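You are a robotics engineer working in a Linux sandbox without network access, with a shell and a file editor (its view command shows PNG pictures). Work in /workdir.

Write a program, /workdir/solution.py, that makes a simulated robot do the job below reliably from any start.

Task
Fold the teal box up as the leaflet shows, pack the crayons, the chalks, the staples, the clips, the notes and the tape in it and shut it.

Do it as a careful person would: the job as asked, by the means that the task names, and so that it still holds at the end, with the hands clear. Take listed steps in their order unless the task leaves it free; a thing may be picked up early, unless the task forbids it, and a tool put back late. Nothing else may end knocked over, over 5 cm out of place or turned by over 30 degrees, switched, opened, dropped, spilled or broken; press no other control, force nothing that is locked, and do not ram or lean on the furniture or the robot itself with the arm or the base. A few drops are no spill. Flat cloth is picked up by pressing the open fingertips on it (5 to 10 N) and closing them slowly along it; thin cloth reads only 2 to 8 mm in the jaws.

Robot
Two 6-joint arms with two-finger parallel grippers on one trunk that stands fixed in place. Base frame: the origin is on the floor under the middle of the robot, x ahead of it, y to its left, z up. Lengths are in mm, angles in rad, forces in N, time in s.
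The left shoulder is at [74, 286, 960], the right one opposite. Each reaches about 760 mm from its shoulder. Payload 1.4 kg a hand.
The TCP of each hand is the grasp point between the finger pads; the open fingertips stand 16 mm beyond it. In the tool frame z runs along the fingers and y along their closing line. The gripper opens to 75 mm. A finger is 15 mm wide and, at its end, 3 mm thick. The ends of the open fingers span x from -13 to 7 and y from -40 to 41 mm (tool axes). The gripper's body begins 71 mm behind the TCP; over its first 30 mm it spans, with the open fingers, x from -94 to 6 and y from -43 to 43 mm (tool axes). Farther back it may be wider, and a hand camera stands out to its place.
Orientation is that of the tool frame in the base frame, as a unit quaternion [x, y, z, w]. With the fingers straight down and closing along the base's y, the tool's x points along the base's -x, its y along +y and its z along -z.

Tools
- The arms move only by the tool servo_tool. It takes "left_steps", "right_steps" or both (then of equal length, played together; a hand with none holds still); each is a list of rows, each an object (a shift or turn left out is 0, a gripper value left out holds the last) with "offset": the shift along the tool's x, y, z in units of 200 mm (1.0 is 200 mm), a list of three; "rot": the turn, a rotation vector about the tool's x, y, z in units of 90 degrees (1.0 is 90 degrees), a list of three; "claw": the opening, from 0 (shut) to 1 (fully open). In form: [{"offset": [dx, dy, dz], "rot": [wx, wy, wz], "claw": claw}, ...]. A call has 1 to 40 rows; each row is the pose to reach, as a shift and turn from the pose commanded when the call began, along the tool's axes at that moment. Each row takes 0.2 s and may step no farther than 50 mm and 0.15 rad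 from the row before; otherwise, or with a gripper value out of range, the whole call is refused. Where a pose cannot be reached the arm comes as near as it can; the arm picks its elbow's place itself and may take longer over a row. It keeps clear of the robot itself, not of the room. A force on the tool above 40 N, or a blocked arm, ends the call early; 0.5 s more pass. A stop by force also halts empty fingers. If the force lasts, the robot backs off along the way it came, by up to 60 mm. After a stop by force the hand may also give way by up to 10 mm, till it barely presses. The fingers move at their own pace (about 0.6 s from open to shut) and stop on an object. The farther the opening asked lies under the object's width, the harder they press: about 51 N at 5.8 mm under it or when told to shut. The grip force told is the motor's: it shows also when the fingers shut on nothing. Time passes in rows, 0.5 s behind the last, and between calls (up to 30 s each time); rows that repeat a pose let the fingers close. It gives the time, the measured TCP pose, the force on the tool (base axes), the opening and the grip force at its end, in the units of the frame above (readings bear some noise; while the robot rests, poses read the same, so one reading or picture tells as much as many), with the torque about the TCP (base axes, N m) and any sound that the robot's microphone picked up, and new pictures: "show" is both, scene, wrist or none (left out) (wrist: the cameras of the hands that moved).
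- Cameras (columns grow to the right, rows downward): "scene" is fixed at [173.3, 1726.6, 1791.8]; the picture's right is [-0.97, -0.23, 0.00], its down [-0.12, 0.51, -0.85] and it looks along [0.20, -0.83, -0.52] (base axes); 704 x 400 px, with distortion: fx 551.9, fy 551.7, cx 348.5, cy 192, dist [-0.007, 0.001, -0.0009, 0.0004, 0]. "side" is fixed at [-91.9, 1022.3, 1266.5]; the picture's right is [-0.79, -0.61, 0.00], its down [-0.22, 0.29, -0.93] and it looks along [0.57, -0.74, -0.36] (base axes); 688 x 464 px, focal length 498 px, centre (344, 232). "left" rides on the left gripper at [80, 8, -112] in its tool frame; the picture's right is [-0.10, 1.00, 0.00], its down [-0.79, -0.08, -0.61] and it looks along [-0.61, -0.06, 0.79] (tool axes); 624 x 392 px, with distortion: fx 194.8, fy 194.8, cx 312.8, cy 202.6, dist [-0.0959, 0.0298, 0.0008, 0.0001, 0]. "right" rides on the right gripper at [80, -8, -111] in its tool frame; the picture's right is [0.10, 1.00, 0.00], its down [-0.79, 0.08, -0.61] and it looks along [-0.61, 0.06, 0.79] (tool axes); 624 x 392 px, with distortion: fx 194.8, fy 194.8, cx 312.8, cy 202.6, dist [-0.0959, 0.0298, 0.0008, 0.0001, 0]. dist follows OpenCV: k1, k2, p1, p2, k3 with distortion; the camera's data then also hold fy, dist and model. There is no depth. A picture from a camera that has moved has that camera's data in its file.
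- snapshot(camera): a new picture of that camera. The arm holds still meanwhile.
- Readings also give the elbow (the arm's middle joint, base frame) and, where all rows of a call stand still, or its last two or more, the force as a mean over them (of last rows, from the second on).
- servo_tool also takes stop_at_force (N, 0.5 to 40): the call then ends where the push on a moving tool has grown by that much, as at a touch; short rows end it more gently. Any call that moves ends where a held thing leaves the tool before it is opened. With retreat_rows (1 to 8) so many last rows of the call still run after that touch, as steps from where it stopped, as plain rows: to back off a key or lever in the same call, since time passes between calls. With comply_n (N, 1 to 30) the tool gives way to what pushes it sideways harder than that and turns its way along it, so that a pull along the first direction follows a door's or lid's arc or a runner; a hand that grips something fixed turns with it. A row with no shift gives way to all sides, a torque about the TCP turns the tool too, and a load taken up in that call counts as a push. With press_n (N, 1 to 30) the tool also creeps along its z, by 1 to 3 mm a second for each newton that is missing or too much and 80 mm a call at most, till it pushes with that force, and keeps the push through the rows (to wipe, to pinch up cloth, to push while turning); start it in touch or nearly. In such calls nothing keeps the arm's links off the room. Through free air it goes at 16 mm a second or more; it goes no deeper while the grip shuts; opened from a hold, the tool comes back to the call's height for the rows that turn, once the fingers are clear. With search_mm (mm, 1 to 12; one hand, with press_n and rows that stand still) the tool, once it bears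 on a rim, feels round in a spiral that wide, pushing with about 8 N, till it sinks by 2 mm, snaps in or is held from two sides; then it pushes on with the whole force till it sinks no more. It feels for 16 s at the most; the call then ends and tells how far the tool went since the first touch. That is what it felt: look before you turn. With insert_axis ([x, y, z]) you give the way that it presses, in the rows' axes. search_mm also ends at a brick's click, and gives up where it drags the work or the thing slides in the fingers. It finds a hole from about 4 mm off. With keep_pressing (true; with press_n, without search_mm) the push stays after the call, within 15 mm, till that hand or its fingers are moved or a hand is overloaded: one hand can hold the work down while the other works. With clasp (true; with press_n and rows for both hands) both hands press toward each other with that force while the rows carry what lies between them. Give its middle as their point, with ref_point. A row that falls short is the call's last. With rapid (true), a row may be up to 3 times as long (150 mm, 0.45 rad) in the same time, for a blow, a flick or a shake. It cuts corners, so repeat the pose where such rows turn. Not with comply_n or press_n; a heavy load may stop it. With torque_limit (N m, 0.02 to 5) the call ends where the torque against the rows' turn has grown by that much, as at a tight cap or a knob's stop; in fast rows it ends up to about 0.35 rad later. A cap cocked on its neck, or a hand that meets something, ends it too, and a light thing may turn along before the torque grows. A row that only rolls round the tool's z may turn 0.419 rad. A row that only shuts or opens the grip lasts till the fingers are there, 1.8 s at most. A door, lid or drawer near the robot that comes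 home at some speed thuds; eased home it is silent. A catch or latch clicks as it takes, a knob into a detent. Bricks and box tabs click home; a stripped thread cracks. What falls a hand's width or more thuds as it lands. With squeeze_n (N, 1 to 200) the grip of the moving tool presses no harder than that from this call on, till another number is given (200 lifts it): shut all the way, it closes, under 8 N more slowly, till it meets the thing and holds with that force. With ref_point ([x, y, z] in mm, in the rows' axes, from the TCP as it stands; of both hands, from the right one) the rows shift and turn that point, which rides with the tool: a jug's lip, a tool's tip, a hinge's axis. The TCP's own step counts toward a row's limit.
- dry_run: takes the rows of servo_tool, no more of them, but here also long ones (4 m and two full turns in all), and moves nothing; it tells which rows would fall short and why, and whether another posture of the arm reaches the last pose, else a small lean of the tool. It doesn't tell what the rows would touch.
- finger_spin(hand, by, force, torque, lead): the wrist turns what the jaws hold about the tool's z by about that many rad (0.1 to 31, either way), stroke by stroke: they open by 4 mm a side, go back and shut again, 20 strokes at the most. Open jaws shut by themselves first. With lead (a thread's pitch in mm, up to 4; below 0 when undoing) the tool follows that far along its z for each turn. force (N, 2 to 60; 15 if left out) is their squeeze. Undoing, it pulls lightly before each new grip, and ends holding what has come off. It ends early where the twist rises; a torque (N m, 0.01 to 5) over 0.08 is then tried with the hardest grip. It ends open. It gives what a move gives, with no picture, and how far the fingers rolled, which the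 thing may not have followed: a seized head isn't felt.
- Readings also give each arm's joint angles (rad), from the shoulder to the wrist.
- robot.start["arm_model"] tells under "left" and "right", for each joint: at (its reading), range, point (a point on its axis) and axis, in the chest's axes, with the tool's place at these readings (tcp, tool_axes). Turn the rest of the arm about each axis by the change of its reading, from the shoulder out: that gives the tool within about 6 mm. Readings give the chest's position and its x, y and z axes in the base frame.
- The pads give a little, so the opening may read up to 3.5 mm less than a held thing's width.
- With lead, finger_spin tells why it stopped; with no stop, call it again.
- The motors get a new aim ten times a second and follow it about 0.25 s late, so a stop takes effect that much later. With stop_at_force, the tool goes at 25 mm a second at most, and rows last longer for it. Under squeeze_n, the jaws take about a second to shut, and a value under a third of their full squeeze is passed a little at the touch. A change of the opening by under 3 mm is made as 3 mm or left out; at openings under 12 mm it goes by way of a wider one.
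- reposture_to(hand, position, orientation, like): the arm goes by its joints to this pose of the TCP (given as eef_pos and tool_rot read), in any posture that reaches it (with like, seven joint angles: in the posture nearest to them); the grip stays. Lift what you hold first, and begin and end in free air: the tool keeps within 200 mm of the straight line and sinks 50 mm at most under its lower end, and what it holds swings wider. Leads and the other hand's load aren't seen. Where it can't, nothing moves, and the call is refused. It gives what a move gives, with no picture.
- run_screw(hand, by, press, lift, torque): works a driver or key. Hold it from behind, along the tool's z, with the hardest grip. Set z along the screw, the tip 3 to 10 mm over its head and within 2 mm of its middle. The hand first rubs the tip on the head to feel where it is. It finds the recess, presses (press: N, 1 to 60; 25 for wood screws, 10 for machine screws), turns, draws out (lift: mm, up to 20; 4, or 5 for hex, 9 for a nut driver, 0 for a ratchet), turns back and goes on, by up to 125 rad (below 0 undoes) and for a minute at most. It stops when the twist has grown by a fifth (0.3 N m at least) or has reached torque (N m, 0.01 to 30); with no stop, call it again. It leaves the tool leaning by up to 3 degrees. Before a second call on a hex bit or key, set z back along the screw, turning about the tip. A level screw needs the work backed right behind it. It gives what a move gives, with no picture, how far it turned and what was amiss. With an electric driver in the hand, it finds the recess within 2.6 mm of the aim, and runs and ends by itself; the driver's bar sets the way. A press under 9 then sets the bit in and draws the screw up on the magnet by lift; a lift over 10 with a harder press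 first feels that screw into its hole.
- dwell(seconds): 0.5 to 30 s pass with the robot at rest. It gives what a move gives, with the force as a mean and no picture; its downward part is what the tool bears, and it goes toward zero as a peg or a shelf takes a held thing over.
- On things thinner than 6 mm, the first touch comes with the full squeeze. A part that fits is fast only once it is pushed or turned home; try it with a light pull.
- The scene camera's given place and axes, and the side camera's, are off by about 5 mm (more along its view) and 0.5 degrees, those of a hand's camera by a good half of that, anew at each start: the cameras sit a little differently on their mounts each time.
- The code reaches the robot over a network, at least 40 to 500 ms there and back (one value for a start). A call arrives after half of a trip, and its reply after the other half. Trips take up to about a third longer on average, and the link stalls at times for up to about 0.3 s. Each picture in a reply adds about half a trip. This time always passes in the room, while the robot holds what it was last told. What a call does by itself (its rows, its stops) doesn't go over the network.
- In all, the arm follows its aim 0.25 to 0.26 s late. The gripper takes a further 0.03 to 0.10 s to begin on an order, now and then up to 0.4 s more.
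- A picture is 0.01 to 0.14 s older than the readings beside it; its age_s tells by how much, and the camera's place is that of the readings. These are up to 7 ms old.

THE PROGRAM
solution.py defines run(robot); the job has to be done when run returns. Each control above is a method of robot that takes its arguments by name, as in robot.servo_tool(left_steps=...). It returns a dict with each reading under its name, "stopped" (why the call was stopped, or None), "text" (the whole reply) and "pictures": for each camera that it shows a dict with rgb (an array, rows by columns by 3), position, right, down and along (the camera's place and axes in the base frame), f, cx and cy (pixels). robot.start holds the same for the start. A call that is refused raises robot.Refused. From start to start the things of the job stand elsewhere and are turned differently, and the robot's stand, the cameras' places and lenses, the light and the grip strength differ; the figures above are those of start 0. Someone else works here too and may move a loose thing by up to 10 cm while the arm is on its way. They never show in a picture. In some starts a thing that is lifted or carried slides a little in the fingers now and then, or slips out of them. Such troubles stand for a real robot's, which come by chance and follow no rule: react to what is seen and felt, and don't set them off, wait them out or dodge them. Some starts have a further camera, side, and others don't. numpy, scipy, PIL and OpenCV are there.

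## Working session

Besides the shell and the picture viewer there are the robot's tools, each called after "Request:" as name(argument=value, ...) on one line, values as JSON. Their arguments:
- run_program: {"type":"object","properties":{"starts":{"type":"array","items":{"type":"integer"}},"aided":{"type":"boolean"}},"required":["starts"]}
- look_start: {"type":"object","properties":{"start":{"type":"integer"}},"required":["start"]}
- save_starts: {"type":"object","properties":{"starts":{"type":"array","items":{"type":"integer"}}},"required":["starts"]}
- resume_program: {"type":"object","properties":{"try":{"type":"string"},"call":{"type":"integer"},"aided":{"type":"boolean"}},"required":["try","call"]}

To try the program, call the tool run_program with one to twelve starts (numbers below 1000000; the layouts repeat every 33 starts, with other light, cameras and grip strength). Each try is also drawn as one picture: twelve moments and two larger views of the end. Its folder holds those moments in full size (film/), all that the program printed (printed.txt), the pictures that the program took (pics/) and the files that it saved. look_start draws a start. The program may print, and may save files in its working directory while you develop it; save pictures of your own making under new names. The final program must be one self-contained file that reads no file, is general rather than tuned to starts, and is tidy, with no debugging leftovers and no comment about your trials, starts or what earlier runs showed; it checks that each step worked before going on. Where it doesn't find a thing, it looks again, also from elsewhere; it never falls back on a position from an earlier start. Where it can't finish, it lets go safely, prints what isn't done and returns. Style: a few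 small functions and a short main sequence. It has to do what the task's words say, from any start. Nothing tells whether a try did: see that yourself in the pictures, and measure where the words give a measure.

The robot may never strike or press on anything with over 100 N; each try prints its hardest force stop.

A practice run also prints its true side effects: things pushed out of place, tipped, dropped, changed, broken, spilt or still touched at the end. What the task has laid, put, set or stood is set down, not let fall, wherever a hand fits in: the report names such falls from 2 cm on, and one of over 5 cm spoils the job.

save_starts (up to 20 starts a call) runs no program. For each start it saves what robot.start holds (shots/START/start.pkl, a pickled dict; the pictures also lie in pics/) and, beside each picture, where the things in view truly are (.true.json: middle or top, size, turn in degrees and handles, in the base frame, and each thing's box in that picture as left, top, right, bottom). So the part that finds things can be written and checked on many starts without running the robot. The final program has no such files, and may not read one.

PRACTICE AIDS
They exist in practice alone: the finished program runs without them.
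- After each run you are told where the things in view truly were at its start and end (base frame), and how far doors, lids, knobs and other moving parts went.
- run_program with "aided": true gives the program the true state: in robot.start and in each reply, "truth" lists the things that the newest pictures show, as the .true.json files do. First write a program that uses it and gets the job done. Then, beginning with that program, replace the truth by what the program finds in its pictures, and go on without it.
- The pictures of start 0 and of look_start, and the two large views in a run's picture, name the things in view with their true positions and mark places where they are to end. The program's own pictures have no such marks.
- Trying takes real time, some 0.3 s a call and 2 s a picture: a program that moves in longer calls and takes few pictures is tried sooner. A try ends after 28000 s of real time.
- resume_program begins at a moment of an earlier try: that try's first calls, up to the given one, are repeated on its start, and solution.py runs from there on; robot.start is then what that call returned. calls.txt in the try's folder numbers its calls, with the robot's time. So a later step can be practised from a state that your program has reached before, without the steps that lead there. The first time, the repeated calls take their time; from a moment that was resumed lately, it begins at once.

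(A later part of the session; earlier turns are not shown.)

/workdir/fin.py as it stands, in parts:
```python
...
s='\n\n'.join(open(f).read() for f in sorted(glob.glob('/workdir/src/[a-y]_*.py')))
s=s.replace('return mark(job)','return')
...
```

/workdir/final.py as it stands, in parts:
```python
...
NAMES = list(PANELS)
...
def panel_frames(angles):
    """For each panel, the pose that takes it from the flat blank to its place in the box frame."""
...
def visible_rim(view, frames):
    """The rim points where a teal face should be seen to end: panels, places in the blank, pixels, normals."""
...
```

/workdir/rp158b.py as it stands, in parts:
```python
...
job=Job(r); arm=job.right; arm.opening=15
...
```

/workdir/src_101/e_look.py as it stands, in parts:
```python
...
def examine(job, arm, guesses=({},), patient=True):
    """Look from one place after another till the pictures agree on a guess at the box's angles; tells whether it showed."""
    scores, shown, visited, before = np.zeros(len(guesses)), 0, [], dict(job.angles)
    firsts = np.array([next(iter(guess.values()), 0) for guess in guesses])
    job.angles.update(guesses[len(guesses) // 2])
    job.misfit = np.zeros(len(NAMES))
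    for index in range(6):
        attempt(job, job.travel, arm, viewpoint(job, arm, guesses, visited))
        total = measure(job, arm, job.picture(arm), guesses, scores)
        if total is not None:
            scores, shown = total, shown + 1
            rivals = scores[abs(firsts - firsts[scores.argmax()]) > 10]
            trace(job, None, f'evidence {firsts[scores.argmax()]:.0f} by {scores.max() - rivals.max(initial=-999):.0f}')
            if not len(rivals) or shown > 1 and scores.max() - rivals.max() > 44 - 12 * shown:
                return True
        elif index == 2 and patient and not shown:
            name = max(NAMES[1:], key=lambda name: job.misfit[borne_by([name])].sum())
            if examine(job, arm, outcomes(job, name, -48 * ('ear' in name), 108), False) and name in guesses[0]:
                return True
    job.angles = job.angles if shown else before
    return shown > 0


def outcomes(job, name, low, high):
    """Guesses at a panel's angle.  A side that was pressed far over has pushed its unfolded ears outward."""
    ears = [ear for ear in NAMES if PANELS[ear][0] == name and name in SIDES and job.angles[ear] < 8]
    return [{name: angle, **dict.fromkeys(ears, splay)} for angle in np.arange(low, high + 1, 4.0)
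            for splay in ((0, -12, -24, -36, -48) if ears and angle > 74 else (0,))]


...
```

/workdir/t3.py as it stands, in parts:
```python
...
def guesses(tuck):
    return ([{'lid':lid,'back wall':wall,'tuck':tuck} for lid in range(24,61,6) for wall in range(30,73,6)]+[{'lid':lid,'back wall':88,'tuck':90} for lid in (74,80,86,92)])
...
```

View /workdir/runs/101_start135/film.png

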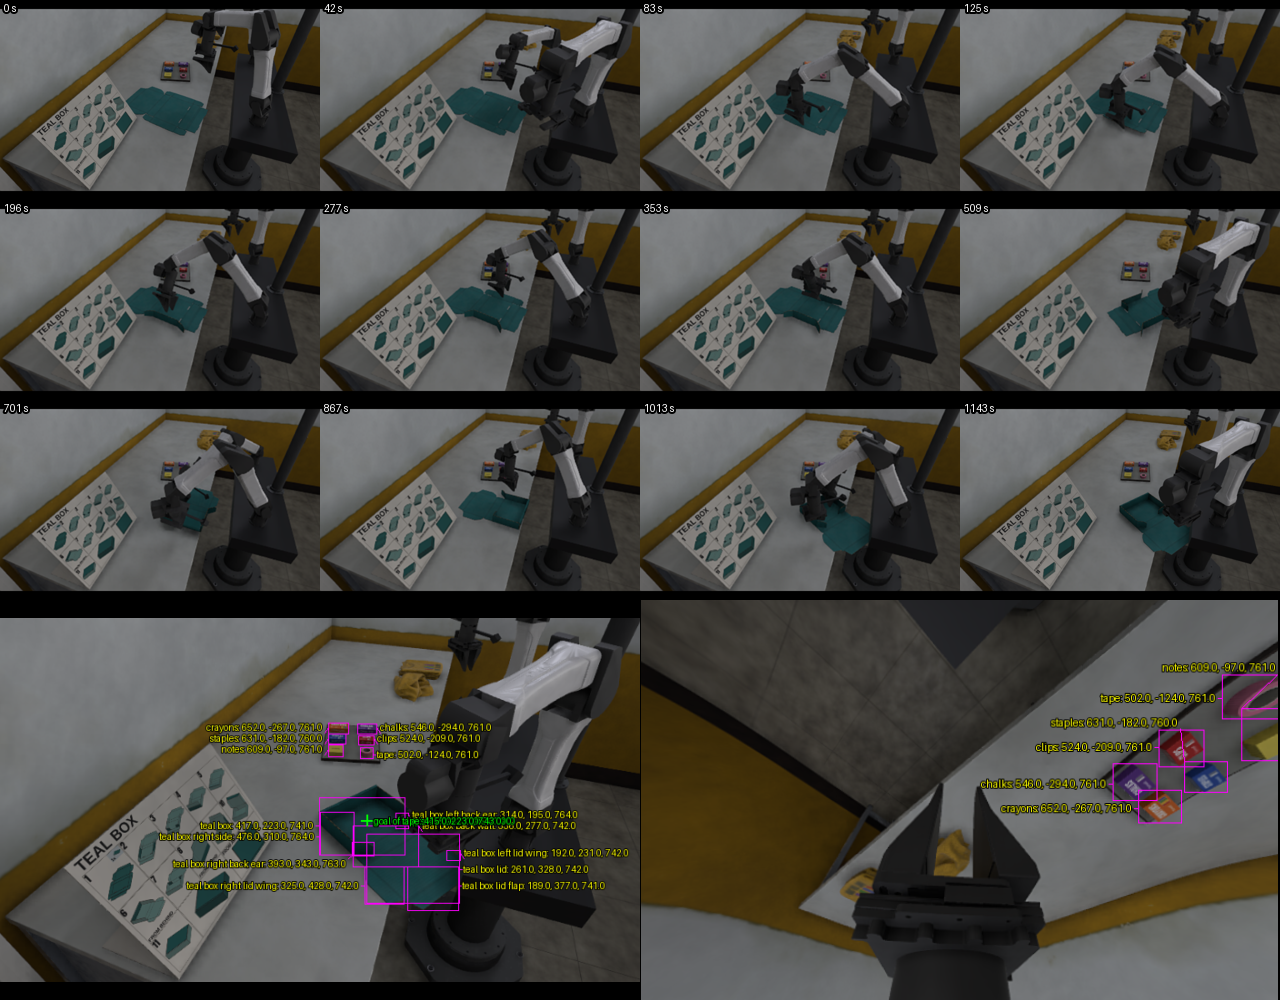

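```bash
cd /workdir; export OMP_NUM_THREADS=1 OPENBLAS_NUM_THREADS=1
python3 - <<'E'
p='src/e_look.py'; s=open(p).read()
old="""            if examine(job, arm, outcomes(job, name, -48 * ('ear' in name), 108), False) and name in guesses[0]:
"""
new="""            if examine(job, arm, outcomes(job, name, -48 * ('ear' in name), 108), False) and name in (guesses[0] or NAMES):
"""
assert s.count(old)==1
open(p,'w').write(s.replace(old,new))
E
python3 mk.py; python3 fin.py; diff final_101.py final.py; (python3 mockall.py 26 > /tmp/mk3.txt 2>&1 &) ; python3 rp158b.py final; sleep 100; cat /tmp/mk3.txt
for s in 133 135 136 139 140 144 147 149 152 158 160 161; do echo -n "$s: "; tail -1 runs/101_start$s/printed.txt; done
```

```text
2177 lines; long: []
881c881
<             if examine(job, arm, outcomes(job, name, -48 * ('ear' in name), 108), False) and name in guesses[0]:
---
>             if examine(job, arm, outcomes(job, name, -48 * ('ear' in name), 108), False) and name in (guesses[0] or NAMES):
828 [] rejected
831 [] rejected
834 [] rejected
837 [] rejected
840 ['tuck'] accepted
843 ['tuck'] accepted
846 ['tuck'] accepted
849 ['tuck'] accepted
look -> 32.8384226914099 [417. 247.  -7.] {'floor': 0, 'front wall': 90, 'wall top': 90, 'inner wall': 90, 'back wall': 31, 'lid': 0, 'tuck': 63, 'right side': 90, 'right front ear': 90, 'right back ear': 98, 'right wing': 104, 'left side': 90, 'left front ear': 90, 'left back ear': 91, 'left wing': 99}
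26 e252 [360. 302. -96.] | l0 l0 l0 l2 l2 l2 | >335,272,-111=26x@6 L20(15) L20(15) >410,272,114=18xxx@9 L9(6) L9(6) >385,422,-6=0,592x@15 l0 | >335,362,174=35,0x@17 L33(17) l0 | >360,212,-96=12x@22 L12(8) >410,212,54=22xxx@26 L17(14) >535,242,84=0,0,54x@29 l0 l0 l0 l0 l0 l0 >510,242,39=0x@35 l0 l0 >410,302,-6=34x@41 l34 | l0 l2 l1 l0 l0 l4 | L27(16) rows 4492
133: The box is folded, packed and shut.
135: Given up, as the right back ear would not fold. Not done: folding the back and the flaps of the lid; packing; shutting the lid.
136: The box is folded, packed and shut.
139: The box is folded, packed and shut.
140: The box is folded, packed and shut.
144: The box is folded, packed and shut.
147: The box is folded, packed and shut.
149: The box is folded, packed and shut.
152: The box is folded, packed and shut.
158: Given up, as the box was lost from sight. Not done: shutting the lid.
160: The box is folded, packed and shut.
161: The box is folded, packed and shut.
```

```bash
cd /workdir; export OMP_NUM_THREADS=1 OPENBLAS_NUM_THREADS=1; cmp solution.py final_101.py && echo "solution.py == final_101.py (the tried file)"; diff solution.py final.py
cat >> rp158b.py <<'E'
ims=[]
for k,v in views[4:8]:
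    im=cv2.imread(f'runs/101_start158/pics/{k}_right.png'); im=cv2.resize(np.clip(im*1.8,0,255).astype(np.uint8),None,fx=2,fy=2,interpolation=cv2.INTER_CUBIC)
    for fr,a,c in ((true,ang,(0,0,255)),(job.frame,job.angles,(0,255,0))):
        for q in visible_rim(v,inv(v.pose)@fr@panel_frames(a))[2]: cv2.circle(im,tuple(np.int32(q*2+.5).tolist()),2,c,-1)
    ims.append(im[0:480,130:770])
cv2.imwrite('v/a.png',np.vstack([np.hstack(ims[:2]),np.hstack(ims[2:])]))
print((inv(true)@job.frame).round(2))
E
timeout 120 python3 rp158b.py final | tail -6
```

```text
solution.py == final_101.py (the tried file)
881c881
<             if examine(job, arm, outcomes(job, name, -48 * ('ear' in name), 108), False) and name in guesses[0]:
---
>             if examine(job, arm, outcomes(job, name, -48 * ('ear' in name), 108), False) and name in (guesses[0] or NAMES):
849 ['tuck'] accepted
look -> 32.8384226914099 [417. 247.  -7.] {'floor': 0, 'front wall': 90, 'wall top': 90, 'inner wall': 90, 'back wall': 31, 'lid': 0, 'tuck': 63, 'right side': 90, 'right front ear': 90, 'right back ear': 98, 'right wing': 104, 'left side': 90, 'left front ear': 90, 'left back ear': 91, 'left wing': 99}
[[ 1.000e+00 -2.000e-02  2.000e-02 -1.140e+00]
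 [ 2.000e-02  1.000e+00 -0.000e+00 -2.172e+01]
 [-2.000e-02  0.000e+00  1.000e+00  1.420e+00]
 [ 0.000e+00  0.000e+00  0.000e+00  1.000e+00]]
```

View /workdir/v/a.png

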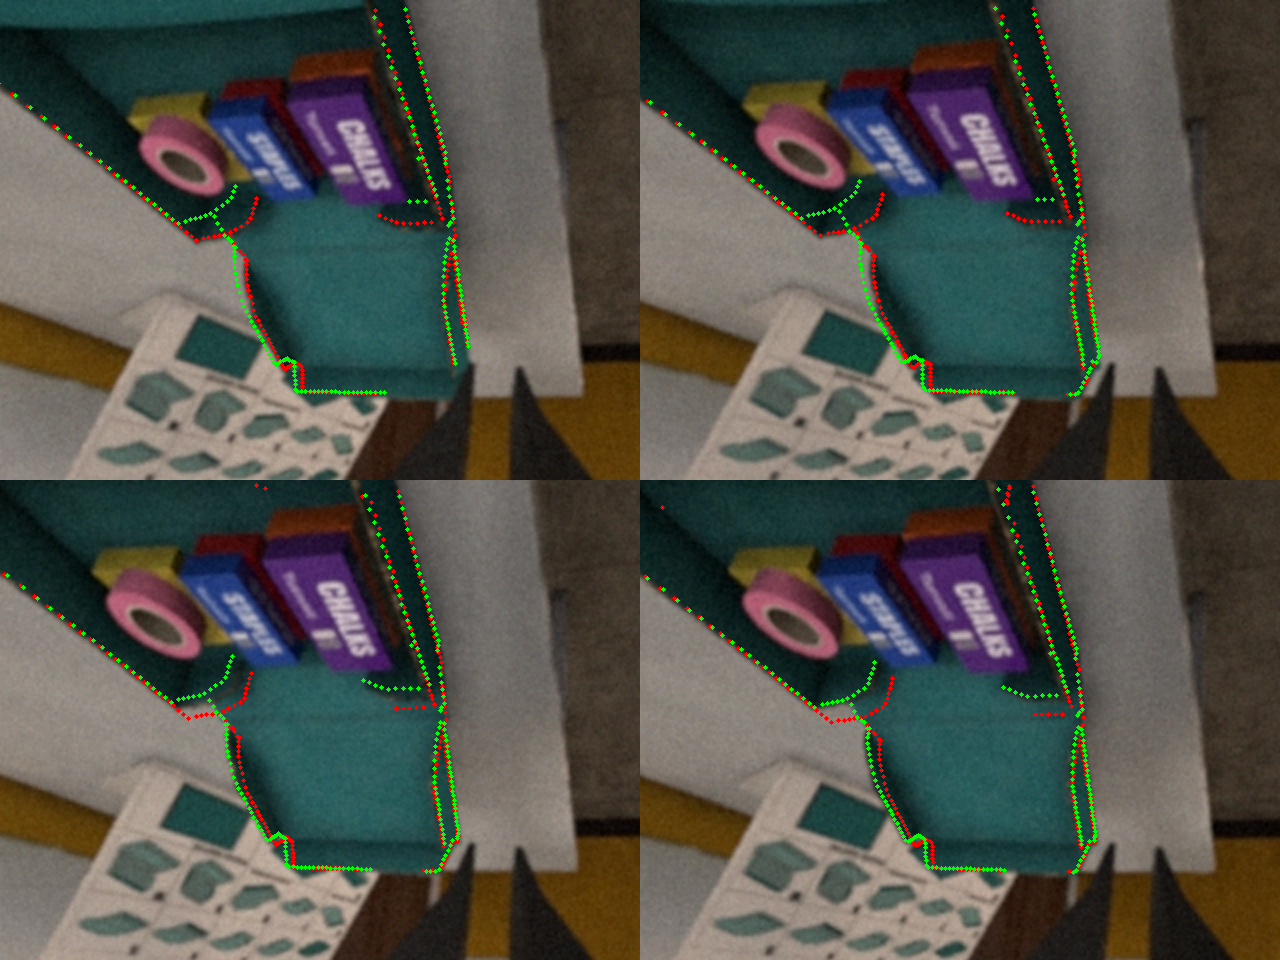

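```bash
cd /workdir; cp final.py solution.py; diff final_101.py solution.py | wc -l; mkdir -p /tmp/chk && cp solution.py /tmp/chk/ && cd /tmp/chk && python3 -c "import solution; print('imports alone, run =', callable(solution.run))"; grep -cE "trace\(|mark\(|open\(|pickle|truth" solution.py
```

```text
4
imports alone, run = True
0
```

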